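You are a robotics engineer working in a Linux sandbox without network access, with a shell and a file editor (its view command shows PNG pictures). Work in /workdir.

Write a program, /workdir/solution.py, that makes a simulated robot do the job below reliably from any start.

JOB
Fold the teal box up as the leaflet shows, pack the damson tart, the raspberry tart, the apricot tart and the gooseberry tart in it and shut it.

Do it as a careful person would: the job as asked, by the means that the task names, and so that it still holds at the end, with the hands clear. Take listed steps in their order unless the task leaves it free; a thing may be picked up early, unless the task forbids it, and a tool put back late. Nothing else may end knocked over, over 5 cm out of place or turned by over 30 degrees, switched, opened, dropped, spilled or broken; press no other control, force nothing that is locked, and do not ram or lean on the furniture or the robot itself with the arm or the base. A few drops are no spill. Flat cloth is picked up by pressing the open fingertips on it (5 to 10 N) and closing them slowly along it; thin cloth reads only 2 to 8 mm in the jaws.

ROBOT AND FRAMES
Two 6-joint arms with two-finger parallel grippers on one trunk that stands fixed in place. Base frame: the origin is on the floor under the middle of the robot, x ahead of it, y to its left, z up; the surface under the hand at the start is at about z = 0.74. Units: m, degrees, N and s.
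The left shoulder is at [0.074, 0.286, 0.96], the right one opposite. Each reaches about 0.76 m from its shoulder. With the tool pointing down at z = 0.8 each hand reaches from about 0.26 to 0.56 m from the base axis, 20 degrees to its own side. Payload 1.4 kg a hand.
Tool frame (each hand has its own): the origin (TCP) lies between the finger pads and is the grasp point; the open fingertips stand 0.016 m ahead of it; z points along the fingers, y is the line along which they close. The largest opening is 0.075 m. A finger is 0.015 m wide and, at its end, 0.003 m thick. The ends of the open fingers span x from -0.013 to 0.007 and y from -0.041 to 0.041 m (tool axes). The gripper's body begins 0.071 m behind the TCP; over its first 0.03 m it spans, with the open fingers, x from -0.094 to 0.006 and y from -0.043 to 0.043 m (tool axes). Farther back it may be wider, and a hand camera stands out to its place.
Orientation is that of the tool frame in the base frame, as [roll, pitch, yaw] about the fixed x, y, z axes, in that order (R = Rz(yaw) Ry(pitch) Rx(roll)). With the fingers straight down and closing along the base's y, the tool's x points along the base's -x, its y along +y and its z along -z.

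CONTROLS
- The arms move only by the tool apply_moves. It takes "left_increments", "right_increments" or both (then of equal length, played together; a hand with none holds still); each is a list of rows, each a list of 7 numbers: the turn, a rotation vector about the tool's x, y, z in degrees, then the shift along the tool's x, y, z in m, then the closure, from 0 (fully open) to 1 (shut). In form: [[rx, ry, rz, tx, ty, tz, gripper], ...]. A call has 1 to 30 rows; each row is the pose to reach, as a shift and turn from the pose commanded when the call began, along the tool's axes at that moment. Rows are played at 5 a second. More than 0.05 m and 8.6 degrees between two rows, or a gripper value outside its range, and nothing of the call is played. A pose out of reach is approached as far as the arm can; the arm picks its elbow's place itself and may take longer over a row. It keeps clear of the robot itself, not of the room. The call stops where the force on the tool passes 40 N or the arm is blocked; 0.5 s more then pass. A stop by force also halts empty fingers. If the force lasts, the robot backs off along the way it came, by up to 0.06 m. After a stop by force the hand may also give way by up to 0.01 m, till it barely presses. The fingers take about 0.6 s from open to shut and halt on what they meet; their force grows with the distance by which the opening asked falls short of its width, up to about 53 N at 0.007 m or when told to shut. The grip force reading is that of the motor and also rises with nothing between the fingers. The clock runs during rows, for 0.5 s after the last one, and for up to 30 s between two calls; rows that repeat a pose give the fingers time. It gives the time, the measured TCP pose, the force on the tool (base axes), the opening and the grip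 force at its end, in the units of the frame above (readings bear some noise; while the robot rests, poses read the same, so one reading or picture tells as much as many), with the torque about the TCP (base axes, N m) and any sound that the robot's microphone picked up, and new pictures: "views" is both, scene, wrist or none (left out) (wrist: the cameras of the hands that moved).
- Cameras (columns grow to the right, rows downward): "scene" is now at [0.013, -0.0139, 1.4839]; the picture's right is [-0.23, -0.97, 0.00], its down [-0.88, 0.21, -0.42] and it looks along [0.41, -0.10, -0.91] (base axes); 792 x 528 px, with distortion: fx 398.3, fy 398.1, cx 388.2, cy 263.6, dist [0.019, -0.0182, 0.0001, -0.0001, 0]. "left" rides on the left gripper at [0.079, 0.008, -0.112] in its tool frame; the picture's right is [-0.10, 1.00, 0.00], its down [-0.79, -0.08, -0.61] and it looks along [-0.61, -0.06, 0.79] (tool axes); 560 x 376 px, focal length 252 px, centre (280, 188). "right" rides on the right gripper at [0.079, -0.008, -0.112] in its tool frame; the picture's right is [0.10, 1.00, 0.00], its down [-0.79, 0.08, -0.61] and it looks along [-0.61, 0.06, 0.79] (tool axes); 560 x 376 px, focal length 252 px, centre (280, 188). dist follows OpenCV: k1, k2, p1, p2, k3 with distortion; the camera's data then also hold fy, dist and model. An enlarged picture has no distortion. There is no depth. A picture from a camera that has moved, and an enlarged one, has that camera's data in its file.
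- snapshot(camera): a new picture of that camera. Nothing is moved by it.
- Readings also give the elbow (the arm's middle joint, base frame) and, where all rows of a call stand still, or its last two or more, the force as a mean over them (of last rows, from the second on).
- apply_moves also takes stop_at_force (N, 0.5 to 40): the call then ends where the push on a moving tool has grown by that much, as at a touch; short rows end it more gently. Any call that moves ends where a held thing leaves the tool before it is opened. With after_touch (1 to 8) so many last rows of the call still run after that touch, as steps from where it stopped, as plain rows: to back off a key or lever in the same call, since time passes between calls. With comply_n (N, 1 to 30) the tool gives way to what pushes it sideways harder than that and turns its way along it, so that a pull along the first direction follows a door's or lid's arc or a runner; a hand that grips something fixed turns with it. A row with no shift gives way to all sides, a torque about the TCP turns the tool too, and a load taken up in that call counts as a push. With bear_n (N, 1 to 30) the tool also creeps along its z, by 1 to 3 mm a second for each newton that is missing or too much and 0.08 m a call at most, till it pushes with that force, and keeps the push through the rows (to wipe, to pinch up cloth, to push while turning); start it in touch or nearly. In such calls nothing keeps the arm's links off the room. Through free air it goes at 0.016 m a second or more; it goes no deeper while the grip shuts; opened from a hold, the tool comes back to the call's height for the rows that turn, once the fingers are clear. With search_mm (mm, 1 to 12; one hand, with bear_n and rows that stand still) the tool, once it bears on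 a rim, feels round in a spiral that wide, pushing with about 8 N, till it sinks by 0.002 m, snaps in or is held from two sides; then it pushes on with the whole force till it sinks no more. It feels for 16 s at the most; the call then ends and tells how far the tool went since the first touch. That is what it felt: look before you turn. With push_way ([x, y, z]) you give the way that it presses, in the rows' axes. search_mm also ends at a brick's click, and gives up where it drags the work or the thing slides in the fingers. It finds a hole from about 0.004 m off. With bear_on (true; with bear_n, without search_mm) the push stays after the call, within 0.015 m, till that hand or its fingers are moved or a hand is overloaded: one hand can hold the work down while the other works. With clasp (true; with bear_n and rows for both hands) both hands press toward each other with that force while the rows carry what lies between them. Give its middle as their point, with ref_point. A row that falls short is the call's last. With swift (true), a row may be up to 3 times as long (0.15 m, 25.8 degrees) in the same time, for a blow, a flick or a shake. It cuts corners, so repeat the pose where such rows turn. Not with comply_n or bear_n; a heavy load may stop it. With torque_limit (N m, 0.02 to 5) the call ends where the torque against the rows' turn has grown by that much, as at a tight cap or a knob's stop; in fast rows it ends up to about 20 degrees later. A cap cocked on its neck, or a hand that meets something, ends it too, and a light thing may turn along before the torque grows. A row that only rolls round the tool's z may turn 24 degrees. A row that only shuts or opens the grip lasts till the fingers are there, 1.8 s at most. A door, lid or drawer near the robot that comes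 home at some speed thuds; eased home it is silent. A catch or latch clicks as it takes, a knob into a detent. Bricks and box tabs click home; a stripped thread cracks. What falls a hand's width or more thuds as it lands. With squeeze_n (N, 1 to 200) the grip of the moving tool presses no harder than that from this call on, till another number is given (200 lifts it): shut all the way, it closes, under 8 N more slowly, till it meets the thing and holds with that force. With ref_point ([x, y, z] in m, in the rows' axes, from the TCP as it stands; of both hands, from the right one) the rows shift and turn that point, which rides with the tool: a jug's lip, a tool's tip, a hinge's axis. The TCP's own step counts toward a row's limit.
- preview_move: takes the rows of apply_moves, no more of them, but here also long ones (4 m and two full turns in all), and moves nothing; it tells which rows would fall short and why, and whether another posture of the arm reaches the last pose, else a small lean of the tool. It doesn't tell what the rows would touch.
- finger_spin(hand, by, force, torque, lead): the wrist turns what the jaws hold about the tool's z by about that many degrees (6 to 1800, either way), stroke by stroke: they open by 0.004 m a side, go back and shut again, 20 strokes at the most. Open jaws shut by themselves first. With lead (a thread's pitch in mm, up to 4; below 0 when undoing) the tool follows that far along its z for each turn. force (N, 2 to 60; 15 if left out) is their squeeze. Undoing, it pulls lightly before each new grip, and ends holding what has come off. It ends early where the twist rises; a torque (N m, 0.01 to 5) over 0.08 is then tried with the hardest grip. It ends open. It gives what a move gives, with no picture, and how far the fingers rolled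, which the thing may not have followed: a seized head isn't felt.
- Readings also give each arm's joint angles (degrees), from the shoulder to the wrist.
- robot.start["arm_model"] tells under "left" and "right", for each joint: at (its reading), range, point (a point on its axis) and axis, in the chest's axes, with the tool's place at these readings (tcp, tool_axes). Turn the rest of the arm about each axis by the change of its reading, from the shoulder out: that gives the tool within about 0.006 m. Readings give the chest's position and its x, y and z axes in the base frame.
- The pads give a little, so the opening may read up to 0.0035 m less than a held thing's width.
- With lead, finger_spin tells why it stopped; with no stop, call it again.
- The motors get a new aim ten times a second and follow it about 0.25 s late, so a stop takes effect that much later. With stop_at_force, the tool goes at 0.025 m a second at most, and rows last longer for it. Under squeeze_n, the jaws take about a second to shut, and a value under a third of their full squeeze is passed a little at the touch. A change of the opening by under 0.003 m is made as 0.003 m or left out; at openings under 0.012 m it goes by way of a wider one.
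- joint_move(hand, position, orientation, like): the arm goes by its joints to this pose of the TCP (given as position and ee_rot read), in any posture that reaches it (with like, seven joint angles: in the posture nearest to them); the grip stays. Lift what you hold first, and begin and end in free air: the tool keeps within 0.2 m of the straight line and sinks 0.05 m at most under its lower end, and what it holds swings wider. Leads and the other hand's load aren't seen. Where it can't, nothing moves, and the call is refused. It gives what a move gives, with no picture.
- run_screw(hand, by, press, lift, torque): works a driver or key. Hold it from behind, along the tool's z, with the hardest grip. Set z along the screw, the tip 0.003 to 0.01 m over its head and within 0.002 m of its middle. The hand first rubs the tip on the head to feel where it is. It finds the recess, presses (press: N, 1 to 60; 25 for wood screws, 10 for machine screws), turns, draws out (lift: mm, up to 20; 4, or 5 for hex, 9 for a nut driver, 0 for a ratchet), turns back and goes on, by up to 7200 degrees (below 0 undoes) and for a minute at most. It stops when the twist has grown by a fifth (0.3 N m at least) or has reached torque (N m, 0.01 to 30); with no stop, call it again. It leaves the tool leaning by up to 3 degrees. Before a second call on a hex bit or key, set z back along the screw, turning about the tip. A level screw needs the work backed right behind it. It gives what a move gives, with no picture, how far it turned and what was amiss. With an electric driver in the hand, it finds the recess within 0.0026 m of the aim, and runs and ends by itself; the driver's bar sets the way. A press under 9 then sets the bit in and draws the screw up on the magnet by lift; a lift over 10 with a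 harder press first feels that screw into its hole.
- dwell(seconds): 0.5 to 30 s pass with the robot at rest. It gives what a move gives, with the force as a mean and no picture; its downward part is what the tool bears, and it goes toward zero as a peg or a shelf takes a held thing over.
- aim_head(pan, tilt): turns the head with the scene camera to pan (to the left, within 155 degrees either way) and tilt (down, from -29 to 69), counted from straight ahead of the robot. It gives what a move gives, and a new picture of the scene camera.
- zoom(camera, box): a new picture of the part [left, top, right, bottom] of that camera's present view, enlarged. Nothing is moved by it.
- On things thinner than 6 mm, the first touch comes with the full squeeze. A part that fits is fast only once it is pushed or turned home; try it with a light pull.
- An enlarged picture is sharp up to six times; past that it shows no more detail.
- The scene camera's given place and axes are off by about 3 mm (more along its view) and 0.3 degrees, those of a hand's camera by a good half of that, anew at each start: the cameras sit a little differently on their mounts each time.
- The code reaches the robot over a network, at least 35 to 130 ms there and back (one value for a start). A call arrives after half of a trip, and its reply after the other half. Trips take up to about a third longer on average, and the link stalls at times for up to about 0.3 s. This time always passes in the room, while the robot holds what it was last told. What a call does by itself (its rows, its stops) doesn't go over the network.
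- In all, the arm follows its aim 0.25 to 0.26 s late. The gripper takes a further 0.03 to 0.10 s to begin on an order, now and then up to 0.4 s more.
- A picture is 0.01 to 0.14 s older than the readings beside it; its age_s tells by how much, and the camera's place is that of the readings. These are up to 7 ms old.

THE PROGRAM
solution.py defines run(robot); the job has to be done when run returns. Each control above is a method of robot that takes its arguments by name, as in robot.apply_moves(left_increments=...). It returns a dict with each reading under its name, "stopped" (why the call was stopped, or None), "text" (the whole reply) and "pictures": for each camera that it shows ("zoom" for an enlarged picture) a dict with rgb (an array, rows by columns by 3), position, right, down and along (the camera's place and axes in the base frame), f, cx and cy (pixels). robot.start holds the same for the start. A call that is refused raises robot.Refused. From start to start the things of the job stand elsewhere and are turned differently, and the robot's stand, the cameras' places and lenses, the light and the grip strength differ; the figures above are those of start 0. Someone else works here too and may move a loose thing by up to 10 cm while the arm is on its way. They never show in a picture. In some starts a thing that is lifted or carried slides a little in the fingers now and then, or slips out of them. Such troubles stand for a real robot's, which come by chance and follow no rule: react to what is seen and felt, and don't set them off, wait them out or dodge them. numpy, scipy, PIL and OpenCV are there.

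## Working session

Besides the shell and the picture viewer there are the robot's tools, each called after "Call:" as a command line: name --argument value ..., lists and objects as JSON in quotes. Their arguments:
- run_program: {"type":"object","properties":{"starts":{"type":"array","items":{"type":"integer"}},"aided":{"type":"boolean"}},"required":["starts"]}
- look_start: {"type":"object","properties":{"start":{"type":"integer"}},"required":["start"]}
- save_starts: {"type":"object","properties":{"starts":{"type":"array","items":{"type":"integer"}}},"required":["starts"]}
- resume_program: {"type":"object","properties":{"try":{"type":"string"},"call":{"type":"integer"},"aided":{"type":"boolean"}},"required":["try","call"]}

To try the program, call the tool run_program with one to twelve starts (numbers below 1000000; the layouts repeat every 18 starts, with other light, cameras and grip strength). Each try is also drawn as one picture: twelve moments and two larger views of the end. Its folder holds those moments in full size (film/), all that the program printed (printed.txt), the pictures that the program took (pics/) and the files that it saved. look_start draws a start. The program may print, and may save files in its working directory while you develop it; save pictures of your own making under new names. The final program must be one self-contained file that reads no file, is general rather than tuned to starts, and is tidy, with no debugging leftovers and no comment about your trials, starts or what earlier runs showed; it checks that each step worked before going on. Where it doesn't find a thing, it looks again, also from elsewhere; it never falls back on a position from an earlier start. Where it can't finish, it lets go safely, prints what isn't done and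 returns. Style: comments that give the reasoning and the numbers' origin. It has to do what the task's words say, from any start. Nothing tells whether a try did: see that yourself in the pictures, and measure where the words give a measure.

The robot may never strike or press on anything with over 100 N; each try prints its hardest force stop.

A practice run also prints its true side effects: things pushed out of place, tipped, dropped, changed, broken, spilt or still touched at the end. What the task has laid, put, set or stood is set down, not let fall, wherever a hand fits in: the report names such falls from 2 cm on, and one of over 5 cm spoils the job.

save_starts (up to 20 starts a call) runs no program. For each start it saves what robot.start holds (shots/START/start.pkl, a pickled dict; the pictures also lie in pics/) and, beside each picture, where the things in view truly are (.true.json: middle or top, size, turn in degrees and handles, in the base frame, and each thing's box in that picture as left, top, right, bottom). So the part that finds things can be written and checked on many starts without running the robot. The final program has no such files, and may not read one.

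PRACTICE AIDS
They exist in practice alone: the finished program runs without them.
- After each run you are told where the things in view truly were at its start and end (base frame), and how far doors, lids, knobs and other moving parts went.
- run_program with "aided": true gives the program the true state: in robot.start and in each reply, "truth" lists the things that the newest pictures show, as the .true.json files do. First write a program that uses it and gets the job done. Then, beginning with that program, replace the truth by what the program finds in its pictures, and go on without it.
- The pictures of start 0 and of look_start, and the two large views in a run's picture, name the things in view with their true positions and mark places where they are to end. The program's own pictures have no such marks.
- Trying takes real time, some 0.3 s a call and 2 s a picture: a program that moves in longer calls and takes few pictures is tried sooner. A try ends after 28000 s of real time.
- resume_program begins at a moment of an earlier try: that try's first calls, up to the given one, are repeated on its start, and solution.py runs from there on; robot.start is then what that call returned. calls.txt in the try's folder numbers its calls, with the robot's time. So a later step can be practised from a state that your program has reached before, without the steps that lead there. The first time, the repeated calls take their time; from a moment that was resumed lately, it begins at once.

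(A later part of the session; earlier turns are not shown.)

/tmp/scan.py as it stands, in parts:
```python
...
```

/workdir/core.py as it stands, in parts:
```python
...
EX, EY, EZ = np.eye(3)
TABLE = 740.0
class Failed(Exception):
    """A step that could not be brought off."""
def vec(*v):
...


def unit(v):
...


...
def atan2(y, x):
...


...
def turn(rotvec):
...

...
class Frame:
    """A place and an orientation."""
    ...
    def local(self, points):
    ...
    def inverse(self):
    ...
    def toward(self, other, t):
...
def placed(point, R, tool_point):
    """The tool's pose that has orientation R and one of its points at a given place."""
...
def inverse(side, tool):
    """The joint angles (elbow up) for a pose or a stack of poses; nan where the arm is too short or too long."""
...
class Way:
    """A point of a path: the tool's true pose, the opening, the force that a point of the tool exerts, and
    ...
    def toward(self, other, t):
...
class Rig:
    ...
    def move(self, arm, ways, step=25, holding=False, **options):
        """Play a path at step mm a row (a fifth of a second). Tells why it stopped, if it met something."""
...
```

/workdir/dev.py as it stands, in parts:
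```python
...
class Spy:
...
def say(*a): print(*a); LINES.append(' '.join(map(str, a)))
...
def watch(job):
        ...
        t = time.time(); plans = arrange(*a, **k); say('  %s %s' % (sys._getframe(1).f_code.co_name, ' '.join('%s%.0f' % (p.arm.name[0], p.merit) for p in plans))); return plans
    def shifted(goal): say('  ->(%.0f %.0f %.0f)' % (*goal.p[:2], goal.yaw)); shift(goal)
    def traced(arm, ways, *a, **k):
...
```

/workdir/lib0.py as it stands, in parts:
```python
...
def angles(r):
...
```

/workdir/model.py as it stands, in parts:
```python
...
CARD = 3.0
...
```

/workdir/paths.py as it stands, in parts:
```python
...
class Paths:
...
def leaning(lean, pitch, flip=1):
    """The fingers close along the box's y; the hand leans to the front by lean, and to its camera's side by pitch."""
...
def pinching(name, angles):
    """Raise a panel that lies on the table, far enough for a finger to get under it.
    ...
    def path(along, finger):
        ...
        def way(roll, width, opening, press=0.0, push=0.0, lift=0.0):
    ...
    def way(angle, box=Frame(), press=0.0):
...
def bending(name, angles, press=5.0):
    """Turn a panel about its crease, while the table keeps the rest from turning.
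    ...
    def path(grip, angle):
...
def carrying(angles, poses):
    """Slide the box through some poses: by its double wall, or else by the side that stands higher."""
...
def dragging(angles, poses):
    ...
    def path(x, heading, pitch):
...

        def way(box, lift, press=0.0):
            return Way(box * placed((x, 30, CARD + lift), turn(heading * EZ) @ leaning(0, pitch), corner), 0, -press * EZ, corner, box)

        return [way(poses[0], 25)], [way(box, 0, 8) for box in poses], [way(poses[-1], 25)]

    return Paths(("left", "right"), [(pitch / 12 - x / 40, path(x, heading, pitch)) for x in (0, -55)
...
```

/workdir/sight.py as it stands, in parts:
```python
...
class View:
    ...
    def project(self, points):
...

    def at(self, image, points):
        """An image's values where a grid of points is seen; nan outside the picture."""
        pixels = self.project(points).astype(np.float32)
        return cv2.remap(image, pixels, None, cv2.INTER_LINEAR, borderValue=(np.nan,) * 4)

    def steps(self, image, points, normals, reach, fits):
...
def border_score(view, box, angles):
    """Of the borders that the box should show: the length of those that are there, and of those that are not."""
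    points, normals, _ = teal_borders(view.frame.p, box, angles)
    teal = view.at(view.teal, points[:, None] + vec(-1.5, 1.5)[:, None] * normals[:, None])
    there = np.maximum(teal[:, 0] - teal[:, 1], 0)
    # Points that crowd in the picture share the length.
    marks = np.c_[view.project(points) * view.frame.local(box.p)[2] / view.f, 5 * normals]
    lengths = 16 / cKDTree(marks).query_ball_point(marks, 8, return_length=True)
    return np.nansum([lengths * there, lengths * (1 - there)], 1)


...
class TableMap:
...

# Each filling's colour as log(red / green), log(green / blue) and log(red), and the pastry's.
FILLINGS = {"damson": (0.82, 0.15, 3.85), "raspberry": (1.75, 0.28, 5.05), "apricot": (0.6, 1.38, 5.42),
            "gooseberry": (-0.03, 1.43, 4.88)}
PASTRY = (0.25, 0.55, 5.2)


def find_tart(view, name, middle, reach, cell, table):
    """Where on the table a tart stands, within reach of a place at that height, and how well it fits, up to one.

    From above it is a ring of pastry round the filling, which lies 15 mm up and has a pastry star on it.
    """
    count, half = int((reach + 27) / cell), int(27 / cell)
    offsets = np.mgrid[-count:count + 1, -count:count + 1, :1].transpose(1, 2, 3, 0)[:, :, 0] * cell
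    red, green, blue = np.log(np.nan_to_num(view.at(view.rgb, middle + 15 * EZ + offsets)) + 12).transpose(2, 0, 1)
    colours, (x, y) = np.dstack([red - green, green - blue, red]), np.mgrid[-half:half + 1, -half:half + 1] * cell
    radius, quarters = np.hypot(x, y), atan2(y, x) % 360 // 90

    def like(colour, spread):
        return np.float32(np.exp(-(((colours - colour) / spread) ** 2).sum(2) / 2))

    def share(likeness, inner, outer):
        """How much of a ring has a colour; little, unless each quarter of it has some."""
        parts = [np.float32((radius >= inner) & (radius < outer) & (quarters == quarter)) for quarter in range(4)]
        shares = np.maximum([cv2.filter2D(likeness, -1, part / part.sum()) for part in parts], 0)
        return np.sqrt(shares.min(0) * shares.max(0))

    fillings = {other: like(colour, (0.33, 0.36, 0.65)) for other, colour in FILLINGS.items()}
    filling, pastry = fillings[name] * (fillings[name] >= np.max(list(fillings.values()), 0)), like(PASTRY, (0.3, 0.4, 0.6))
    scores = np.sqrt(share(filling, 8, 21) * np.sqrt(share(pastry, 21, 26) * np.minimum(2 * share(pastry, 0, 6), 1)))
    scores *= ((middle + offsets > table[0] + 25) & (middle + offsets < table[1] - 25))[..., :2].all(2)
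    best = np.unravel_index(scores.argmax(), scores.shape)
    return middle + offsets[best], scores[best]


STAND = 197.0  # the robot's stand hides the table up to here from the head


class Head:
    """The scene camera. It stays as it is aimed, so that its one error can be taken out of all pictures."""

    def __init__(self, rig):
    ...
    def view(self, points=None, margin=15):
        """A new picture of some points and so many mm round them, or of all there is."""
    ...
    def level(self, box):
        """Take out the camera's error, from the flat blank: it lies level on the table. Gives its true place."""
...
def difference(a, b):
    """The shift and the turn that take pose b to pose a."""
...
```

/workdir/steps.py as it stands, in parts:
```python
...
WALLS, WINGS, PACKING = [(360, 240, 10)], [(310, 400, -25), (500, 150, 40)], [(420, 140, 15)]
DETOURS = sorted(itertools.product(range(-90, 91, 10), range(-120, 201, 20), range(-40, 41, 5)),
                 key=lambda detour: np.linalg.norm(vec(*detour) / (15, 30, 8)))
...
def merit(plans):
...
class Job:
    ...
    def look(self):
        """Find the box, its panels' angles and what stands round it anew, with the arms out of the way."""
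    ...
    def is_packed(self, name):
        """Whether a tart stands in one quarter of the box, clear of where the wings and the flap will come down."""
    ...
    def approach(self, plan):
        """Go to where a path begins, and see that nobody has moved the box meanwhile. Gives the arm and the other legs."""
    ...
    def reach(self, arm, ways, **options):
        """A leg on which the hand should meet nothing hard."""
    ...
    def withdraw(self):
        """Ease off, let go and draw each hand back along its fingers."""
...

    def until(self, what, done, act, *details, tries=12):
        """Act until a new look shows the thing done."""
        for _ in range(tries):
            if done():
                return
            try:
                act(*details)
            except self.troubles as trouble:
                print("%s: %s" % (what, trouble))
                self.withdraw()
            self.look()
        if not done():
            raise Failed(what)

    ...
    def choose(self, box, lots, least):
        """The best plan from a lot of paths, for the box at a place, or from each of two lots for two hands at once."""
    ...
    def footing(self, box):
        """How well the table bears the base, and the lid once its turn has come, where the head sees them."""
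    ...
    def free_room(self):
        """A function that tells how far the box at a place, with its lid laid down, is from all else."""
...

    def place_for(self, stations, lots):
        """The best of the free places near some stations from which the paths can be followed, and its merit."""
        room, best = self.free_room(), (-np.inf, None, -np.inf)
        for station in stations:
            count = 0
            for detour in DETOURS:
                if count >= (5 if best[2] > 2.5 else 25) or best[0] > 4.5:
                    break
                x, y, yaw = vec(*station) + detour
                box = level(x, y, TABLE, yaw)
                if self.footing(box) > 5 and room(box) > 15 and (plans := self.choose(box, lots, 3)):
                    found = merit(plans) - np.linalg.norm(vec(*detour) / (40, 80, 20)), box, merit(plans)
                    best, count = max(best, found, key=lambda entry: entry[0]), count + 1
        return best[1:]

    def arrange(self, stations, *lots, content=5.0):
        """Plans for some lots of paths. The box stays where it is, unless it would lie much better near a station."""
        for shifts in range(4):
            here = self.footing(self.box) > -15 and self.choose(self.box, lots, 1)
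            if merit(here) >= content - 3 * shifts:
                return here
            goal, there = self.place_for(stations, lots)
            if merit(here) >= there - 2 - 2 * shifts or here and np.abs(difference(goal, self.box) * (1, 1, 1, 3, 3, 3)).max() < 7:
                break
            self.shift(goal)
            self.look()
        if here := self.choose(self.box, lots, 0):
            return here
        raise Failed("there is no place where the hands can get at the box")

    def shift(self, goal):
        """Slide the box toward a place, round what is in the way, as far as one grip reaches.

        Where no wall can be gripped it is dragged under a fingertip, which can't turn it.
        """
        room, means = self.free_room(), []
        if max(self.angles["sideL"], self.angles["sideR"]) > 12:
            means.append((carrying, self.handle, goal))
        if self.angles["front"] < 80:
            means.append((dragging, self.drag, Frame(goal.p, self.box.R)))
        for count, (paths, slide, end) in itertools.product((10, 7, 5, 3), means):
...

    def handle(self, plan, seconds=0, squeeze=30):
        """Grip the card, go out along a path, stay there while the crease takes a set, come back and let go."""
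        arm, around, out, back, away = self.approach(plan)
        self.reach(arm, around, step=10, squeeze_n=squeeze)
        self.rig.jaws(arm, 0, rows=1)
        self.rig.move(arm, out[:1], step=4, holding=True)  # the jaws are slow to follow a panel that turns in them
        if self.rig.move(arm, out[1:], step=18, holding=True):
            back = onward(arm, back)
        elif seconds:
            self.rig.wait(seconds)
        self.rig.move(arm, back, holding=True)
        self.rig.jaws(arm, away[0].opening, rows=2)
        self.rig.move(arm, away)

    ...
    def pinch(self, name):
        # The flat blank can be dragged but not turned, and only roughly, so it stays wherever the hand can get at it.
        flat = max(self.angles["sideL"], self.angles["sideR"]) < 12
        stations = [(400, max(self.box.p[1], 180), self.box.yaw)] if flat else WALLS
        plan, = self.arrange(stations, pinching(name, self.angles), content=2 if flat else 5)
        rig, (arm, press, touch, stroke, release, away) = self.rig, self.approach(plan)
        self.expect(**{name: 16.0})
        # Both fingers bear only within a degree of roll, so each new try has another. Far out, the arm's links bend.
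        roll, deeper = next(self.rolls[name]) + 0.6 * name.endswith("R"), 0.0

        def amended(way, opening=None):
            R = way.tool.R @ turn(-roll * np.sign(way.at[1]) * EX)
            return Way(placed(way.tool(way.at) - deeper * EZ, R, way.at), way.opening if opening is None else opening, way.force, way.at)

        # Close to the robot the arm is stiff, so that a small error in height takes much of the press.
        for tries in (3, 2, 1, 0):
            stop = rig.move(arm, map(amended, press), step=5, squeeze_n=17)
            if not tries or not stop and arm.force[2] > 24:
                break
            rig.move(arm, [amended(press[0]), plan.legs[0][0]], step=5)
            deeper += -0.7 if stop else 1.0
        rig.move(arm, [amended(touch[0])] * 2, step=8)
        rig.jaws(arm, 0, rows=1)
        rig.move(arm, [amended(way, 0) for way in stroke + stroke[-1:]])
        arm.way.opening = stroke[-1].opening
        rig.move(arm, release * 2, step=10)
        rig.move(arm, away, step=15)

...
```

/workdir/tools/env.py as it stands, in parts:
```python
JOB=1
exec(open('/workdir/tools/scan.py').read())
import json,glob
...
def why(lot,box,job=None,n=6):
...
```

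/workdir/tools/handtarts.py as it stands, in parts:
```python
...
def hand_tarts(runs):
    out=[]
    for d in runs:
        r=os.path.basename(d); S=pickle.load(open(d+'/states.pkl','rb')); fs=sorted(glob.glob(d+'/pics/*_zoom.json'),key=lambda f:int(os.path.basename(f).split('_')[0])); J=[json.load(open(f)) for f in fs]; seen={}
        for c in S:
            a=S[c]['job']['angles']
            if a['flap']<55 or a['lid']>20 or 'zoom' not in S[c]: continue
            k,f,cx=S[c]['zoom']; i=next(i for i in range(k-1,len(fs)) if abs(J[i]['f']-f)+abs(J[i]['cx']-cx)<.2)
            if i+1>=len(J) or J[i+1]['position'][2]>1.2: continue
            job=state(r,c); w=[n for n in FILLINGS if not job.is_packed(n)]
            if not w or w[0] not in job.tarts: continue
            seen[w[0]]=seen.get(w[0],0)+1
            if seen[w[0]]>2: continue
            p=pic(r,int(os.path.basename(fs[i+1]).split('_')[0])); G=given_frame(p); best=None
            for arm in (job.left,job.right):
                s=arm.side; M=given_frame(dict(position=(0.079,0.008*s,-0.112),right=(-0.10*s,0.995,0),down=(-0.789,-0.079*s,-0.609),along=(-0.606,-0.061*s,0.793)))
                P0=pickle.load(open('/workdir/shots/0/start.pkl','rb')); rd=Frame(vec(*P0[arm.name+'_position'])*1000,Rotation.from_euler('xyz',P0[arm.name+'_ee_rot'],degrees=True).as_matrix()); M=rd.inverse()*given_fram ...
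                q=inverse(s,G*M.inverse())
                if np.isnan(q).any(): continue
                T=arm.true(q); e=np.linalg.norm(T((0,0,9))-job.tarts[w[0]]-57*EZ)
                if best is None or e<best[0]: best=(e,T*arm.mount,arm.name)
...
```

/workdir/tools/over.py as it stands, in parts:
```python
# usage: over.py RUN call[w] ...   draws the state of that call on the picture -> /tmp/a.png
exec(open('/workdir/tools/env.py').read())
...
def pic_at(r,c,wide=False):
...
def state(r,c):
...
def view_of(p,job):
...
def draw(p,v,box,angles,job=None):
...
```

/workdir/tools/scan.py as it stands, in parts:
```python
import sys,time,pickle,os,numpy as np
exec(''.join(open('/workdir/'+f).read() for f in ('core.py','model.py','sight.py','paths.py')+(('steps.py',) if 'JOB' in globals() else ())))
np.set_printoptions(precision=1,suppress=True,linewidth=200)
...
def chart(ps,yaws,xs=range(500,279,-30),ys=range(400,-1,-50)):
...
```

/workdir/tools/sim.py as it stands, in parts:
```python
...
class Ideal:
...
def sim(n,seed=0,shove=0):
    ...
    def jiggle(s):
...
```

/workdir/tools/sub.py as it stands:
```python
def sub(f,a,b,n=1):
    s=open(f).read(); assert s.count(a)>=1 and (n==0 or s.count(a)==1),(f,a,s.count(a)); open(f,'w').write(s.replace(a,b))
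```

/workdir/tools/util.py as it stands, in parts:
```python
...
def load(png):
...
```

```bash
cd /workdir && cat > tools/tarttest.py <<'P'
exec(open('/workdir/tools/handtarts.py').read())
import sys
runs=sorted(glob.glob('/workdir/runs/079*')+glob.glob('/workdir/runs/075*')+glob.glob('/workdir/runs/074*')+glob.glob('/workdir/runs/077*'))
def crop(v,p,t):
    off=np.mgrid[-45:46,-45:46,:1].transpose(1,2,3,0)[:,:,0]*-1.0
    im=cv2.resize(np.uint8(np.nan_to_num(v.at(v.rgb,p+15*EZ+off)))[...,::-1],(160,160)); cv2.putText(im,t,(2,14),0,.5,(255,255,255)); return im
hand=[]
for r,name,v,place,job,e,arm in hand_tarts(runs):
    p,s=find_tart(v,name,place,30,1.0,job.table); hand.append((s,crop(v,p,'h %s %.2f'%(name[:3],s))))
good,bad=[],[]
for d in runs:
    r=os.path.basename(d); S=pickle.load(open(d+'/states.pkl','rb')); cs=list(S)
    for c in sorted(set([cs[2],cs[len(cs)//2],cs[-3],cs[-2],cs[-1]] if len(cs)>28 else [cs[2]])):
        job=state(r,c); p=pic_at(r,c,True); 
        for name in FILLINGS:
            v=view_of(p,job); shut=job.angles['lid']>40
            for k in range(2):
                q,s=find_tart(v,name,vec(430,0,752),480,2.0,job.table); q,s=find_tart(v,name,q,12,.7,job.table)
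                if k==0 and not shut:
                    good.append((s,crop(v,q,'%s %.2f'%(name[:3],s)))); cv2.circle(v.rgb,tuple(np.int32(v.project(q+15*EZ))),9,(0,100,100),-1)
                else: bad.append((s,crop(v,q,'F %s %.2f'%(name[:3],s)))); break
key=lambda e:e[0]
print(len(hand),len(good),len(bad))
rows=[sorted(hand,key=key)[:8],sorted(good,key=key)[:8],sorted(bad,key=key)[::-1][:8]]
cv2.imwrite('/tmp/a.png',np.vstack([np.hstack([e[1] for e in row]) for row in rows]))
P
python3 - <<'P'
exec(open('/workdir/tools/sub.py').read())
sub('sight.py','''# Each filling's colour as log(red / green), log(green / blue) and log(red), and the pastry's.
FILLINGS = {"damson": (0.82, 0.15, 3.85), "raspberry": (1.75, 0.28, 5.05), "apricot": (0.6, 1.38, 5.42),
            "gooseberry": (-0.03, 1.43, 4.88)}
PASTRY = (0.25, 0.55, 5.2)
''','''# The colours of the fillings and the pastry in full light, as red, green and blue.
FILLINGS = {"damson": (30, 5, 7), "raspberry": (150, 8, 6), "apricot": (220, 108, 12), "gooseberry": (120, 124, 16)}
PASTRY = (195, 140, 65)


def tints(rgb):
    """Colours in units of how much they vary: the ratios of the channels tell more than the brightness."""
    red, green, blue = np.moveaxis(np.log(rgb + 12, dtype=np.float32), -1, 0)
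    return np.stack([(red - green) / 0.3, (green - blue) / 0.35, red / 0.5], -1)
''')
sub('sight.py','''    red, green, blue = np.log(np.nan_to_num(view.at(view.rgb, middle + 15 * EZ + offsets)) + 12).transpose(2, 0, 1)
    colours, (x, y) = np.dstack([red - green, green - blue, red]), np.mgrid[-half:half + 1, -half:half + 1] * cell
''','''    seen = tints(np.nan_to_num(view.at(view.rgb, middle + 15 * EZ + offsets)))
    x, y = np.mgrid[-half:half + 1, -half:half + 1] * cell
''')
sub('sight.py','''    def like(colour, spread):
        return np.float32(np.exp(-(((colours - colour) / spread) ** 2).sum(2) / 2))
''','''    def like(colour, sheens):
        """How much each cell looks like a colour, in the light or in the shade."""
        looks = tints(np.array([light * vec(*colour) + sheen * vec(1, 0.9, 0.7) for light in (0.6, 1) for sheen in sheens]))
        return np.exp(-cdist(seen.reshape(-1, 3), looks, "sqeuclidean").min(1) / 2).reshape(seen.shape[:2])
''')
sub('sight.py','''    fillings = {other: like(colour, (0.33, 0.36, 0.65)) for other, colour in FILLINGS.items()}
    filling, pastry = fillings[name] * (fillings[name] >= np.max(list(fillings.values()), 0)), like(PASTRY, (0.3, 0.4, 0.6))
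''','''    fillings = {other: like(colour, (0, 12, 28)) for other, colour in FILLINGS.items()}  # jam is glossy
    filling, pastry = fillings[name] * (fillings[name] >= np.max(list(fillings.values()), 0)), like(PASTRY, (0,))
''')
P
cat tools/scan.py | head -20; time python3 tools/tarttest.py
```

```text
import sys,time,pickle,os,numpy as np
exec(''.join(open('/workdir/'+f).read() for f in ('core.py','model.py','sight.py','paths.py')+(('steps.py',) if 'JOB' in globals() else ())))
np.set_printoptions(precision=1,suppress=True,linewidth=200)
def reply(qs):
    d={'clock':0,'stopped':None,'text':'','truth':[]}
    for h,q in qs.items():
        T=forward(1 if h=='left' else -1,np.array(q,float))[0]
        d.update({h+'_position':(T.p/1000).tolist(),h+'_ee_rot':Rotation.from_matrix(T.R).as_euler('xyz',degrees=True),h+'_opening':.075,h+'_force':[0,0,0],h+'_gripper_force':0,h+'_joint angles':np.insert(q,2,0)})
    return d
class R: start=reply({h:(-72,10,80,75,90,0) for h in('left','right')})
rig=Rig(R()); NONE=np.zeros((0,3))
L=lambda x,y,yaw:level(x,y,740,yaw)
FLAT={n:0. for n in PANELS}
SIDES=dict(FLAT,sideL=79,sideR=79); EARS=dict(SIDES,fearL=80,fearR=80)
TRAY=dict(FLAT,sideL=89,sideR=89,fearL=90,fearR=90,front=90,top=82,inner=97); BEARS=dict(TRAY,bearR=85,bearL=88)
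UP=dict(BEARS,wingL=14.5,wingR=14.5,back=26,lid=0); READY=dict(UP,wingL=85,wingR=85,flap=85)
LAYOUTS=[(368,126,37),(476,154,-13),(435,58,6),(518,296,-12),(325,297,14),(426,81,-25),(347,221,-36),(488,114,-16),(388,35,-2),(341,189,35),(314,326,19),(344,268,-15),(434,338,-5),(408,82,13),(468,136,-23),(328,156,-5),(350,87,52),(463,248,17)]
def show(b): return '  .  ' if b is None else '%s%4.1f'%(b.arm.name[0],b.merit)
def chart(ps,yaws,xs=range(500,279,-30),ys=range(400,-1,-50)):
    print('     '+' | '.join(('yaw %d'%a).ljust(3*len(ys)) for a in yaws))
40 324 352
real	5m25.820s
user	5m15.395s
sys	0m10.138s
```

View /tmp/a.png

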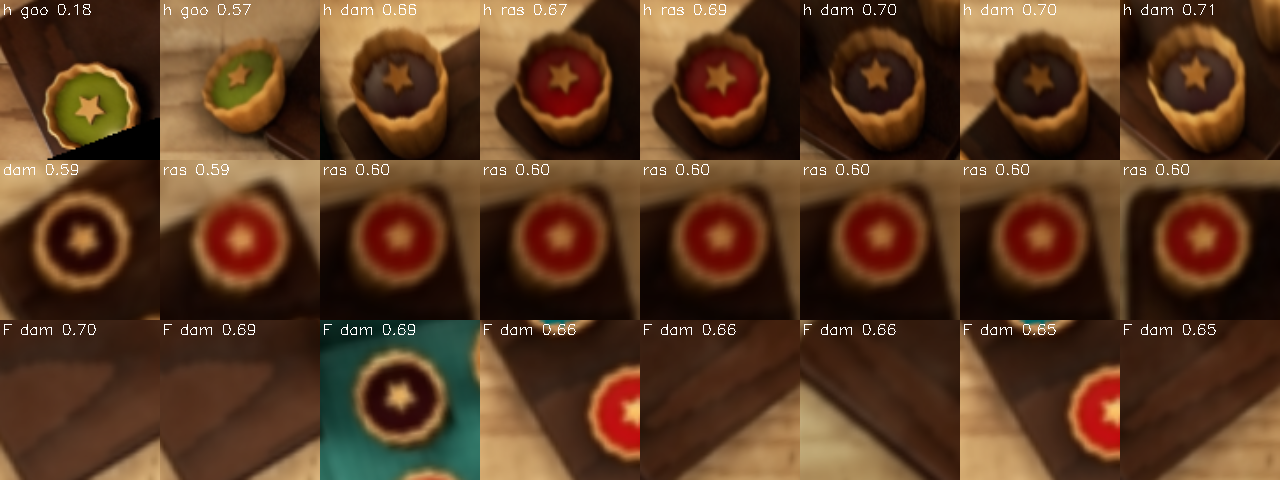

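```bash
cd /workdir && python3 - <<'P'
exec(open('/workdir/tools/sub.py').read())
sub('sight.py','''    filling, pastry = fillings[name] * (fillings[name] >= np.max(list(fillings.values()), 0)), like(PASTRY, (0,))
''','''    filling = fillings[name] * (fillings[name] >= np.max(list(fillings.values()), 0))
    pastry = np.maximum(like(PASTRY, (0,)) - fillings["damson"], 0)  # the board is somewhat like both
''')
sub('sight.py','''    def at(self, image, points):
        """An image's values where a grid of points is seen; nan outside the picture."""
        pixels = self.project(points).astype(np.float32)
        return cv2.remap(image, pixels, None, cv2.INTER_LINEAR, borderValue=(np.nan,) * 4)
''','''    def at(self, image, points, outside=np.nan):
        """An image's values where a grid of points is seen."""
        pixels = self.project(points).astype(np.float32)
        return cv2.remap(image, pixels, None, cv2.INTER_LINEAR, borderValue=(outside,) * 4) if pixels.size else pixels[..., 0]
''')
sub('sight.py','''    teal = view.at(view.teal, points[:, None] + vec(-1.5, 1.5)[:, None] * normals[:, None])
    there''','''    # The picture takes in all the teal, so a border outside it is not there.
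    teal = view.at(view.teal, points[:, None] + vec(-1.5, 1.5)[:, None] * normals[:, None], outside=0)
    there''')
sub('tools/tarttest.py',"shut=job.angles['lid']>40","shut=job.angles['lid']+job.angles['back']>140")
P
(python3 tools/tarttest.py; cp /tmp/a.png /tmp/tarts.png) > /tmp/tt.log 2>&1 &
cd /workdir; python3 - <<'P'
LIB=1
exec(open('tools/over.py').read())
ims=[]
for r,c in (('079_start69',137),):
    job=state(r,c); p=pic_at(r,c,True); ims.append(draw(p,view_of(p,job),job.box,job.angles,job)); print(r,{k:round(v,1) for k,v in job.angles.items()}, job.table)
cv2.imwrite('/tmp/b.png',ims[0])
room=job.free_room(); print(room(job.box))
lot=bending('sideL',job.angles); why(lot,job.box,job,4)
goal=L(400,240,20); print(room(goal))
for t in (0,.3,.5,.7,1):
    lot=carrying(job.angles,[Frame(),job.box.inverse()*job.box.toward(goal,t)]); print(t,len(lot.paths)); why(lot,job.box,job,2)
chart([bending('sideL',job.angles)],(-20,0,20,40),range(520,299,-20),range(400,-1,-40))
P
```

```text
079_start69 {'base': 0.0, 'front': 0.0, 'top': 0.0, 'inner': 0.0, 'back': 0.0, 'lid': 0.0, 'flap': 0.0, 'sideR': 0.0, 'fearR': 0.2, 'bearR': 0.0, 'wingR': 0.0, 'sideL': 13.8, 'fearL': -0.1, 'bearL': 0.1, 'wingL': 0.0} [array([ 168., -440.,  732.]), array([732., 948., 748.])]
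27.827290936840427
-25.5 5.0 left joint -4.0 15 [-24. -15. 179. -19.  75.  69.] clear -25.5 15 fore 156.1
-27.1 4.0 left joint -6.8 15 [  7. -20. 182. -19.  93.  94.] clear -27.1 15 fore 162.4
-27.9 5.0 left joint -5.1 15 [ 22. -17. 180. -19. 102. -73.] clear -27.9 15 fore 162.4
-28.7 5.0 left joint -2.9 15 [ 35. -11. 177. -18. 109. 118.] clear -28.7 15 fore 162.4
43.71611792294764
0 24
-8.8 5.0 left joint 0.9 0 [-21.  -7. 174. -13.  80.  70.] clear -8.8 0 fore 156.1
-10.4 4.0 left joint -1.5 0 [  6.  -9. 177. -15.  92.  94.] clear -10.4 0 fore 162.4
0.3 24
-8.8 5.0 left joint 0.9 0 [-21.  -7. 174. -13.  80.  70.] clear -8.8 0 fore 156.1
-10.4 4.0 left joint -1.5 0 [  6.  -9. 177. -15.  92.  94.] clear -10.4 0 fore 162.4
0.5 24
-8.8 5.0 left joint 0.9 0 [-21.  -7. 174. -13.  80.  70.] clear -8.8 0 fore 156.1
-10.4 4.0 left joint -1.5 0 [  6.  -9. 177. -15.  92.  94.] clear -10.4 0 fore 162.4
0.7 24
-10.4 4.0 left joint -8.0 6 [ 23. -13. 166.   4. 106. 123.] clear -10.4 0 fore 162.4
-11.2 5.0 left joint -0.0 0 [ 20.  -8. 175. -14.  98. -74.] clear -11.2 0 fore 162.4
1 24
-11.2 5.0 left joint -0.0 0 [ 20.  -8. 175. -14.  98. -74.] clear -11.2 0 fore 162.4
-12.8 4.0 left joint 7.5 0 [ 41.  -0. 168. -10. 107. -54.] clear -12.8 0 fore 162.4
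     yaw -20                           | yaw 0                             | yaw 20                            | yaw 40                           
520    8  8  8  8  8  8  8  8  8  8  8 |   8  8  8  8  8  8  8  8  8  8  8 |   8  8  8  8  8  8  8  8  8  7  7 |   8  8  8  8  8  8  8  8  7  7  5
500    8  8  8  8  8  8  8  8  8  8  8 |   8  8  8  8  8  8  8  8  8  8  8 |   8  8  8  8  8  8  8  8  8  8  7 |   8  8  8  8  8  8  8  8  8  7  7
480    8  8  8  8  8  8  8  8  8  8  8 |   8  8  8  8  8  8  8  8  8  8  8 |   8  8  8  8  8  8  8  8  8  8  7 |   8  8  8  8  8  8  8  8  8  7  7
460    8  8  8  8  8  8  8  8  8  8  8 |   8  8  7  7  8  8  8  8  8  8  8 |   8  8  8  8  8  8  8  8  8  8  8 |   8  8  8  8  8  8  8  8  8  6  6
440    7  7  7  7  7  7  7  7  7  7  7 |   8  7  7  6  7  8  8  8  8  8  8 |   7  7  7  7  7  7  7  7  7  7  7 |   8  8  8  8  8  8  8  8  8  8  5
420    7  7  7  7  7  6  6  6  7  7  6 |   7  5  5  1  1  2  2  2  2  2  2 |   6  7  7  7  7  7  7  7  7  7  7 |   7  7  7  7  7  7  7  7  7  7  4
400    6  6  6  6  6  6  3  2  2  5  6 |   6  .  .  .  .  .  .  .  .  .  . |   6  6  6  6  6  6  6  6  6  6  3 |   7  7  7  7  7  7  7  7  7  4  4
380    .  .  .  .  .  .  .  .  .  .  . |   .  .  .  .  .  .  .  .  .  .  . |   .  .  .  .  .  .  .  .  .  .  . |   6  6  6  6  6  6  6  6  6  .  .
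360    .  .  .  .  .  .  .  .  .  .  . |   .  .  .  .  .  .  .  .  .  .  . |   .  .  .  .  .  .  .  .  .  .  . |   .  .  .  .  .  .  .  .  .  .  .
340    .  .  .  .  .  .  .  .  .  .  . |   .  .  .  .  .  .  .  .  .  .  . |   .  .  .  .  .  .  .  .  .  .  . |   .  .  .  .  .  .  .  .  .  .  .
320    .  .  .  .  .  .  .  .  .  .  . |   .  .  .  .  .  .  .  .  .  .  . |   .  .  .  .  .  .  .  .  .  .  . |   .  .  .  .  .  .  .  .  .  .  .
300    .  .  .  .  .  .  .  .  .  .  . |   .  .  .  .  .  .  .  .  .  .  . |   .  .  .  .  .  .  .  .  .  .  . |   .  .  .  .  .  .  .  .  .  .  .
```

View /tmp/b.png

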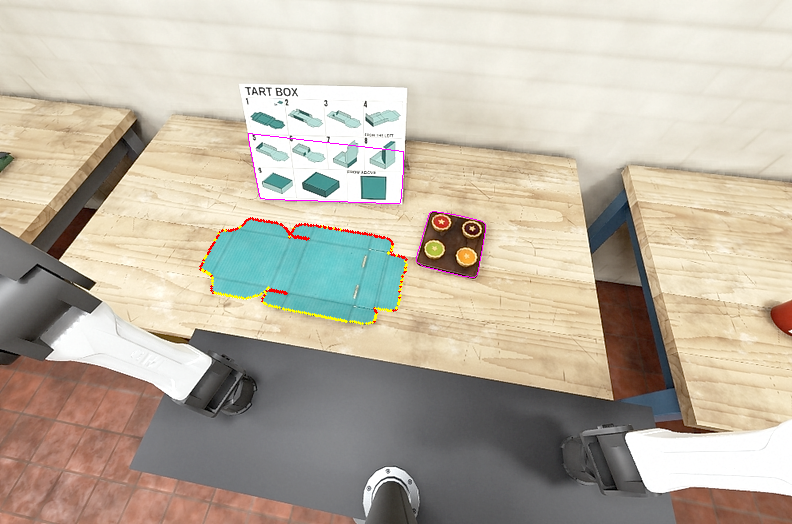

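```bash
cd /workdir && python3 - <<'P'
exec(open('/workdir/tools/sub.py').read())
s=open('steps.py').read()
a=s.index('    def place_for('); b=s.index('    def handle(')
s=s[:a]+'''    def place_for(self, stations, lots):
        """The best of the free places near some stations from which the paths can be followed, and its merit.

        Without stations, it is a place at half the arms' reach where the box is turned as it is now.
        """
        room, best = self.free_room(), (-np.inf, None, -np.inf)
        for station in stations or [(410, max(self.box.p[1], 180), self.box.yaw)]:
            count = 0
            for detour in (detour for detour in DETOURS if stations or not detour[2]):
                if count >= (5 if best[2] > 2.5 else 25) or best[0] > 4.5:
                    break
                x, y, yaw = vec(*station) + detour
                box = level(x, y, TABLE, yaw)
                if self.footing(box) > 5 and room(box) > 15 and (plans := self.choose(box, lots, 3)):
                    found = merit(plans) - np.linalg.norm(vec(*detour) / (40, 80, 20)), box, merit(plans)
                    best, count = max(best, found, key=lambda entry: entry[0]), count + 1
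        return best[1:]

    def arrange(self, stations, *lots, content=5.0):
        """Plans for some lots of paths. The box stays where it is, unless it would lie much better near a station.

        It is slid by a wall. Until one stands up within reach, it is dragged under a fingertip, which can't turn it.
        """
        flat = max(self.angles["sideL"], self.angles["sideR"]) < 12
        for shifts in range(4):
            here = self.footing(self.box) > -15 and self.choose(self.box, lots, 1)
            if merit(here) >= content - 3 * (shifts + flat):
                return here
            goal, there = self.place_for(None if flat else stations, lots)
            if merit(here) >= there - 2 - 2 * shifts or here and np.abs(difference(goal, self.box) * (1, 1, 1, 3, 3, 3)).max() < 7:
                break
            if flat or not self.shift(goal, carrying, self.handle):
                if not flat:
                    goal = self.angles["front"] < 80 and self.place_for(None, [carrying(self.angles, [Frame()])])[0]
                if not (goal and np.linalg.norm(goal.p - self.box.p) > 12 and self.shift(goal, dragging, self.drag)):
                    break
            self.look()
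        if here := self.choose(self.box, lots, 0):
            return here
        raise Failed("there is no place where the hands can get at the box")

    def shift(self, goal, paths, slide):
        """Slide the box toward a place, round what is in the way, as far as one grip reaches. Tells whether it could."""
        room, middle = self.free_room(), self.box.toward(goal, 0.5)
        routes = [[a.toward(b, t) for a, b in ((self.box, via), (via, goal)) for t in np.linspace(0.2, 1, 5)]
                  for via in (middle, Frame(self.box.p, goal.R), Frame(goal.p, self.box.R), middle + 50 * EY, middle + -40 * EX)]
        for count in (10, 7, 5, 3):
            for route in sorted(routes, key=lambda route: -min(*map(room, route), 12)):
                poses = [self.box.inverse() * pose for pose in [self.box] + route[:count]]
                if (min(map(room, route[:count])) > min(room(self.box), 6) - 2
                        and (plans := self.choose(self.box, [paths(self.angles, poses)], 1))):
                    if self.angles["front"] < 80:
                        self.guesses = [{name: a} for name in ("sideL", "sideR") for a in range(0, 125, 2)]
                    slide(*plans)
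                    self.box = route[count - 1]
                    return True
        return False

    def drag(self, plan):
        arm, slide, away = self.approach(plan)
        self.reach(arm, slide[:1], step=8, squeeze_n=15)
        self.rig.move(arm, slide[1:], step=12)
        self.rig.move(arm, away)

'''+s[b:]
open('steps.py','w').write(s)
sub('steps.py','''        # The flat blank can be dragged but not turned, and only roughly, so it stays wherever the hand can get at it.
        flat = max(self.angles["sideL"], self.angles["sideR"]) < 12
        stations = [(400, max(self.box.p[1], 180), self.box.yaw)] if flat else WALLS
        plan, = self.arrange(stations, pinching(name, self.angles), content=2 if flat else 5)
''','''        plan, = self.arrange(WALLS, pinching(name, self.angles))
''')
sub('steps.py','''    def until(self, what, done, act, *details, tries=12):
        """Act until a new look shows the thing done."""
        for _ in range(tries):
            if done():
                return
            try:
                act(*details)
            except self.troubles as trouble:
                print("%s: %s" % (what, trouble))
                self.withdraw()
            self.look()
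''','''    def attempt(self, what, act, *details):
        """Whether an act ran its course. If not, the hands are drawn back."""
        try:
            act(*details)
            return True
        except self.troubles as trouble:
            print("%s: %s" % (what, trouble))
            with contextlib.suppress(*self.troubles):
                self.withdraw()
            return False

    def until(self, what, done, act, *details, tries=12):
        """Act until a new look shows the thing done."""
        for _ in range(tries):
            if done():
                return
            self.attempt(what, act, *details)
            if not any(self.attempt(what, self.look) for _ in range(3)):
                raise Failed(what)
''')
sub('paths.py','''        def way(box, lift, press=0.0):
            return Way(box * placed((x, 30, CARD + lift), turn(heading * EZ) @ leaning(0, pitch), corner), 0, -press * EZ, corner, box)

        return [way(poses[0], 25)], [way(box, 0, 8) for box in poses], [way(poses[-1], 25)]
''','''        def way(box, lift, press=0.0, push=0.0):
            force = push * unit(poses[-1].p + 1e-6) - press * EZ
            return Way(box * placed((x, 30, CARD + lift), turn(heading * EZ) @ leaning(0, pitch), corner), 0, force, corner, box)

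        return [way(poses[0], 25)], [way(box, 0, 8, min(i, 3)) for i, box in enumerate(poses)], [way(poses[-1], 25)]
''')
sub('dev.py',"    def shifted(goal): say('  ->(%.0f %.0f %.0f)' % (*goal.p[:2], goal.yaw)); shift(goal)","    def shifted(goal, paths, slide): say('  %s>(%.0f %.0f %.0f)' % ('-~'[paths is dragging], *goal.p[:2], goal.yaw)); r = shift(goal, paths, slide); r or say('NO'); return r")
P
cat tools/sim.py tools/sims.sh; cat /tmp/tt.log
```

```text
# usage: sim.py layouts...   dry run of the whole job with an ideal robot (env SEED, SHOVE=mm)
exec(open('/workdir/tools/env.py').read())
class Ideal:
    Refused=Failed
    def __init__(s): s.start=R.start; s.r=dict(R.start); s.calls=0; s.tart=False
    def pose(s,h): return Frame(vec(*s.r[h+'_position'])*1000,Rotation.from_euler('xyz',s.r[h+'_ee_rot'],degrees=True).as_matrix())
    def put(s,h,T):
        s.r=dict(s.r); s.calls+=1
        s.r.update({h+'_position':T.p/1000,h+'_ee_rot':Rotation.from_matrix(T.R).as_euler('xyz',degrees=True),h+'_joint angles':np.insert(inverse(1 if h=='left' else -1,T),2,0)}); return s.r
    def apply_moves(s,**k):
        for h in ('left','right'):
            if h+'_increments' in k:
                rows=np.vstack([np.zeros(7),k[h+'_increments']]); assert len(rows)<32
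                for a,b in zip(rows,rows[1:]):
                    if np.linalg.norm(a[3:6]-b[3:6])>.05 or np.linalg.norm(rotvec(turn(a[:3]).T@turn(b[:3])))>8.6: raise Failed('REFUSED row')
                r=rows[-1]; s.put(h,s.pose(h)*Frame(r[3:6]*1000,turn(r[:3]))); s.r[h+'_opening']=max(.075*(1-r[6]),.05*s.tart)
        return s.r
    def joint_move(s,hand,position,orientation,like): return s.put(hand,Frame(vec(*position)*1000,Rotation.from_euler('xyz',orientation,degrees=True).as_matrix()))
    def dwell(s,seconds): return s.r
def sim(n,seed=0,shove=0):
    rnd=np.random.default_rng(seed*100+n); job=env(n); rb=job.rig.robot=Ideal(); log=[]; last={}
    for arm in (job.left,job.right):
        arm.correct(USUAL_ERROR+rnd.normal(0,.6,14)*ERROR_SPREAD); arm.calibrated=arm.parked=True; arm.take(rb.r); arm.settle()
    def look():
        job.park(job.left); job.park(job.right); job.guesses=[]; job.take_stock()
    arrange,shift,bend,pack,press=job.arrange,job.shift,job.bend,job.pack,job.press
    def arranged(*a,**k): last['p']=arrange(*a,**k); log.append(','.join('%s%.0f'%(p.arm.name[0],p.merit) for p in last['p'])); return last['p']
    def jiggle(s):
        old=job.box; job.box=job.box*level(*rnd.normal(0,s,2),0,rnd.normal(0,s/3))
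    def shifted(goal):
        old=job.box; inside=[k for k in job.tarts if job.is_packed(k)]; shift(goal); jiggle(1.5); log.append('>(%.0f %.0f %.0f)'%(*job.box.p[:2],job.box.yaw))
        for k in inside: job.tarts[k]=job.box(old.local(job.tarts[k]))
    def bent(name,*a):
        a0=job.angles[name]
        try: bend(name,*a)
        finally: job.angles[name]=a0
        job.angles[name]={'side':77 if a0>28 else 46,'flap':71}.get(name[:4],86); jiggle(3)
    def packed():
        rb.tart=True; name=[k for k in FILLINGS if not job.is_packed(k)][0]
        try: pack()
        finally: rb.tart=False
        p=last['p'][0].legs[3][0].tool((0,0,9)); job.tarts[name]=vec(*p[:2],743)
    def pressed(plan): job.approach(plan); job.rig.move(plan.arm,plan.legs[1]); job.rig.clicks=2
    rbk,pn=job.raise_back,job.pinch
    def backed(): rbk(); job.angles.update(back=rnd.uniform(24.5,30),lid=rnd.uniform(-3,3))
    def pinched(name): rb.tart=1.3; pn(name); rb.tart=False; job.angles[name]=rnd.uniform(13.5,17)
    job.raise_back,job.pinch=backed,pinched
    shut=job.shut
    def closed(): shut(); job.tarts={}
    job.shut=closed
    job.look,job.arrange,job.shift,job.bend,job.pack,job.press=look,arranged,shifted,bent,packed,pressed
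    job.box_moved=lambda:False; job.hand_view=lambda arm:None; job.find_tart=lambda v,name,near:near
    t=time.time(); when=rnd.integers(2,20) if shove else -1
    try:
        for i,st in enumerate(job.steps()):
            if i==when:
                room=job.free_room(); inside=[k for k in job.tarts if job.is_packed(k)]
                for _ in range(50):
                    a=rnd.uniform(0,360); d=vec(cos(a),sin(a),0)*shove
                    if room(job.box+d)>10 and job.footing(job.box+d)>-10:
                        job.box=job.box+d; log.append('SHOVE(%.0f %.0f)'%tuple(job.box.p[:2]))
                        for k in inside: job.tarts[k]=job.tarts[k]+d
                        break
            if not st[1](): log.append('|'+(st[3] if len(st)>3 else st[0].split()[2])[:5])
            job.until(*st)
    except Failed as e: log.append('FAILED %s'%e)
    print(n,'' if job.known else '(env?)','%.0fs'%(time.time()-t),' '.join(log),flush=True); return job
if __name__=='__main__' and 'LIB' not in globals():
    for n in sys.argv[1:]: sim(int(n),int(os.environ.get('SEED',0)),float(os.environ.get('SHOVE',0)))
export OMP_NUM_THREADS=1 OPENBLAS_NUM_THREADS=1; cd /workdir; echo ${@:-$(seq 0 17)} | xargs -n1 -P2 python3 tools/sim.py 2>&1
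```

```bash
cd /workdir && python3 - <<'P'
exec(open('/workdir/tools/sub.py').read())
sub('tools/sim.py','''    def shifted(goal):
        old=job.box; inside=[k for k in job.tarts if job.is_packed(k)]; shift(goal); jiggle(1.5); log.append('>(%.0f %.0f %.0f)'%(*job.box.p[:2],job.box.yaw))
        for k in inside: job.tarts[k]=job.box(old.local(job.tarts[k]))
''','''    def shifted(goal,paths,slide):
        old=job.box; inside=[k for k in job.tarts if job.is_packed(k)]
        if not shift(goal,paths,slide): log.append('NO'); return False
        if paths is dragging: job.box=old.toward(job.box,rnd.uniform(.65,.95))
        jiggle(1.5); log.append('%s(%.0f %.0f %.0f)'%('>~'[paths is dragging],*job.box.p[:2],job.box.yaw))
        for k in inside: job.tarts[k]=job.box(old.local(job.tarts[k]))
        return True
''')
P
sleep 120; cat /tmp/tt.log; for s in 0 1 2; do SEED=$s sh tools/sims.sh 15 10 | cut -c1-200; done
```

```text
10  39s |sideL ~(372 326 18) l8 >(400 200 21) l6 l6 |sideR l7 >(341 200 31) l3 l6 |fearL >(360 239 10) l8 |fearR >(350 239 -0) l6 |front >(358 217 10) l8,r6 l8 |bearR r6,l6 |bearL r6,l8 |wingL >(361 2
15  65s |sideL ~(380 214 -5) l8 >(400 241 19) l6 l5 |sideR l8 >(341 199 36) l6 l7 |fearL >(358 241 11) l8 |fearR l4 |front l8,r4 l8 |bearR r6,l6 |bearL r6,l8 |wingL l7 |wingR l8 |back >(359 239 14) l5
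10  42s |sideL ~(373 327 18) l8 >(400 197 20) l6 l6 |sideR l7 >(340 200 30) l3 l6 |fearL >(361 239 11) l8 |fearR >(348 241 -0) l6 |front >(360 219 9) l8,r6 l8 |bearR r6,l6 |bearL r6,l8 |wingL >(356 24
15  55s |sideL ~(383 211 -5) l8 >(403 239 20) l6 l6 |sideR l8 >(348 221 35) l4 l7 |fearL >(362 239 10) l8 |fearR >(361 261 5) l6 |front l8,r4 l8 |bearR r6,l6 |bearL r6,l8 |wingL l8 |wingR l8 |back l6 
10  32s |sideL ~(366 326 19) l8 >(402 200 20) l6 l6 |sideR l7 >(340 201 30) l3 l6 |fearL >(360 242 11) l8 |fearR >(351 239 -0) l6 |front >(359 221 10) l8,r6 l8 |bearR r6,l6 |bearL r6,l7 |wingL >(359 2
15  38s |sideL ~(394 223 -5) l8 >(402 242 20) l6 l5 |sideR l8 >(340 219 35) l5 l7 |fearL >(359 242 10) l8 |fearR >(362 259 6) l4 |front l8,r4 l8 |bearR r6,l6 |bearL r6,l8 |wingL l8 |wingR l8 |back l6 
```

View /tmp/tarts.png

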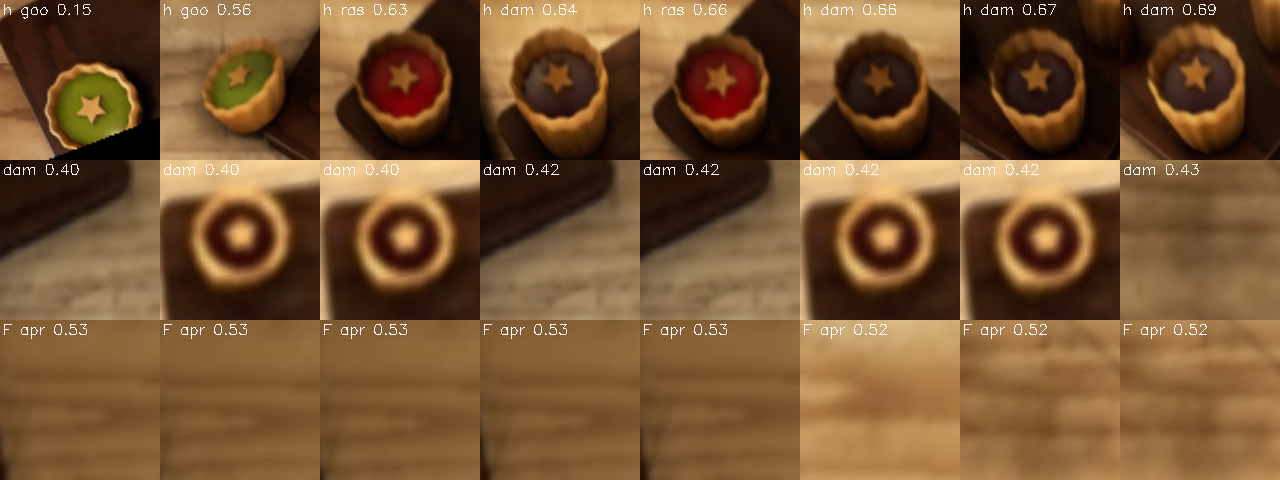

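```bash
cd /workdir && cat > tools/tartcache.py <<'P'
exec(open('/workdir/tools/handtarts.py').read())
runs=sorted(sum((glob.glob('/workdir/runs/0%d*'%n) for n in (74,75,77,78,79)),[]))
grid=lambda v,m,reach,cell:(np.uint8(np.nan_to_num(v.at(v.rgb,m+15*EZ+np.mgrid[-int((reach+27)/cell):int((reach+27)/cell)+1,-int((reach+27)/cell):int((reach+27)/cell)+1,:1].transpose(1,2,3,0)[:,:,0]*cell))),m,reach,cell)
D=[]
for r,name,v,place,job,e,arm in hand_tarts(runs):
    p,s=find_tart(v,name,place,30,1.0,job.table)
    if s>.3: D.append((r,*grid(v,place,30,1.0),job.table,{name:p},[name]))
for d in runs:
    r=os.path.basename(d); cs=list(pickle.load(open(d+'/states.pkl','rb')))
    for c in sorted(set([cs[2],cs[-4],cs[-2],cs[-1]] if len(cs)>28 else [cs[2]])):
        job=state(r,c); shut=job.angles['lid']+job.angles['back']>140
        if shut or len(job.tarts)==4: D.append((r,*grid(view_of(pic_at(r,c,True),job),vec(430,0,752),480,2.0),job.table,{} if shut else job.tarts,list(FILLINGS)))
pickle.dump(D,open('/tmp/tarts.pkl','wb')); print(len(D))
P
cat > tools/tarttest.py <<'P'
exec(open('/workdir/tools/scan.py').read())
class Fake:
    rgb=None
    def __init__(s,g): s.g=np.float32(g)
    def at(s,*a): return s.g
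hand,good,bad=[],[],[]
for r,g,m,reach,cell,table,tarts,names in pickle.load(open('/tmp/tarts.pkl','rb')):
    ij=lambda p:((p-m)[:2]/cell+len(g)//2)
    def crop(p,t):
        im=cv2.resize(cv2.getRectSubPix(g,(int(90/cell),)*2,tuple(map(float,ij(p)[::-1])))[::-1,::-1,::-1],(128,128)); cv2.putText(im,t,(2,14),0,.5,(255,255,255)); return im
    for name in names:
        v=Fake(g)
        for k in range(2):
            p,s=find_tart(v,name,m,reach,cell,table)
            if name in tarts and np.linalg.norm((p-tarts[name])[:2])<12:
                (hand if cell<2 else good).append((s,crop(p,'%s %.2f'%(name[:3],s)),np.linalg.norm((p-tarts[name])[:2]))); cv2.circle(v.g,tuple(np.int32(ij(p)[::-1])),int(27/cell),(0,100,100),-1)
            else:
                if k==0 and name in tarts: print('WRONG',r,name,p,tarts[name],s)
                bad.append((s,crop(p,'F %s %.2f'%(name[:3],s)))); break
key=lambda e:e[0]
print(len(hand),len(good),len(bad),np.percentile([e[2] for e in hand],(50,100)),np.median([e[0] for e in good]))
rows=[sorted(hand,key=key)[:8],sorted(good,key=key)[:24:3],sorted(bad,key=key)[::-1][:24:3]]
cv2.imwrite('/tmp/tarts.png',np.vstack([np.hstack([e[1] for e in row]) for row in rows]))
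P
python3 tools/tartcache.py && python3 - <<'P'
s=open('/workdir/sight.py').read()
a=s.index('def find_tart('); b=s.index('STAND = ')
s=s[:a]+'''def find_tart(view, name, middle, reach, cell, table):
    """Where on the table a tart stands, within reach of a place at that height, and how well it fits, up to one.

    From above it is a ring of pastry round the filling, which lies 15 mm up and has a pastry star on it.
    """
    count, half = int((reach + 27) / cell), int(27 / cell)
    offsets = np.mgrid[-count:count + 1, -count:count + 1, :1].transpose(1, 2, 3, 0)[:, :, 0] * cell
    seen = tints(np.nan_to_num(view.at(view.rgb, middle + 15 * EZ + offsets)))
    x, y = np.mgrid[-half:half + 1, -half:half + 1] * cell
    radius, quarters = np.hypot(x, y), atan2(y, x) % 360 // 90

    def like(colour):
        """How much each cell looks like a filling, in the light or in the shade, and with the sheen that jam has."""
        looks = tints(np.array([light * vec(*colour) + sheen * vec(1, 0.8, 0.55) for light in (0.6, 1) for sheen in (0, 14, 34)]))
        return np.exp(-cdist(seen.reshape(-1, 3), looks, "sqeuclidean").min(1) / 2).reshape(seen.shape[:2])

    def means(image, inner, outer):
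        """An image's mean in each quarter of a ring about each cell."""
        parts = [np.float32((radius >= inner) & (radius < outer) & (quarters == quarter)) for quarter in range(4)]
        return np.array([cv2.filter2D(np.float32(image), -1, part / part.sum()) for part in parts])

    likeness = {other: like(colour) for other, colour in FILLINGS.items()}
    filling = means(likeness[name] * (likeness[name] >= np.max(list(likeness.values()), 0)), 9, 18)
    # The board and the table have colours like these, but no star or rim stands out on them.
    step = tints(vec(*PASTRY)) - tints(vec(*FILLINGS[name]))
    star, between, rim = (means(seen @ step / (step @ step), *ring) for ring in ((0, 5), (9, 18), (21, 26)))
    contrast = np.clip((star - between).mean(0) / 0.5, 0, 1) * np.clip((rim - between) / 0.6, 0, 1).mean(0)
    scores = np.sqrt(np.sqrt(np.abs(filling.min(0) * filling.max(0))) * contrast)
    scores *= ((middle + offsets > table[0] + 25) & (middle + offsets < table[1] - 25))[..., :2].all(2)
    best = np.unravel_index(scores.argmax(), scores.shape)
    return middle + offsets[best], scores[best]


'''+s[b:]
open('/workdir/sight.py','w').write(s)
P
time python3 tools/tarttest.py
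```

```text
115
39 276 343 [1.4 3.2] 0.92078054
real	3m45.538s
user	3m39.703s
sys	0m5.873s
```

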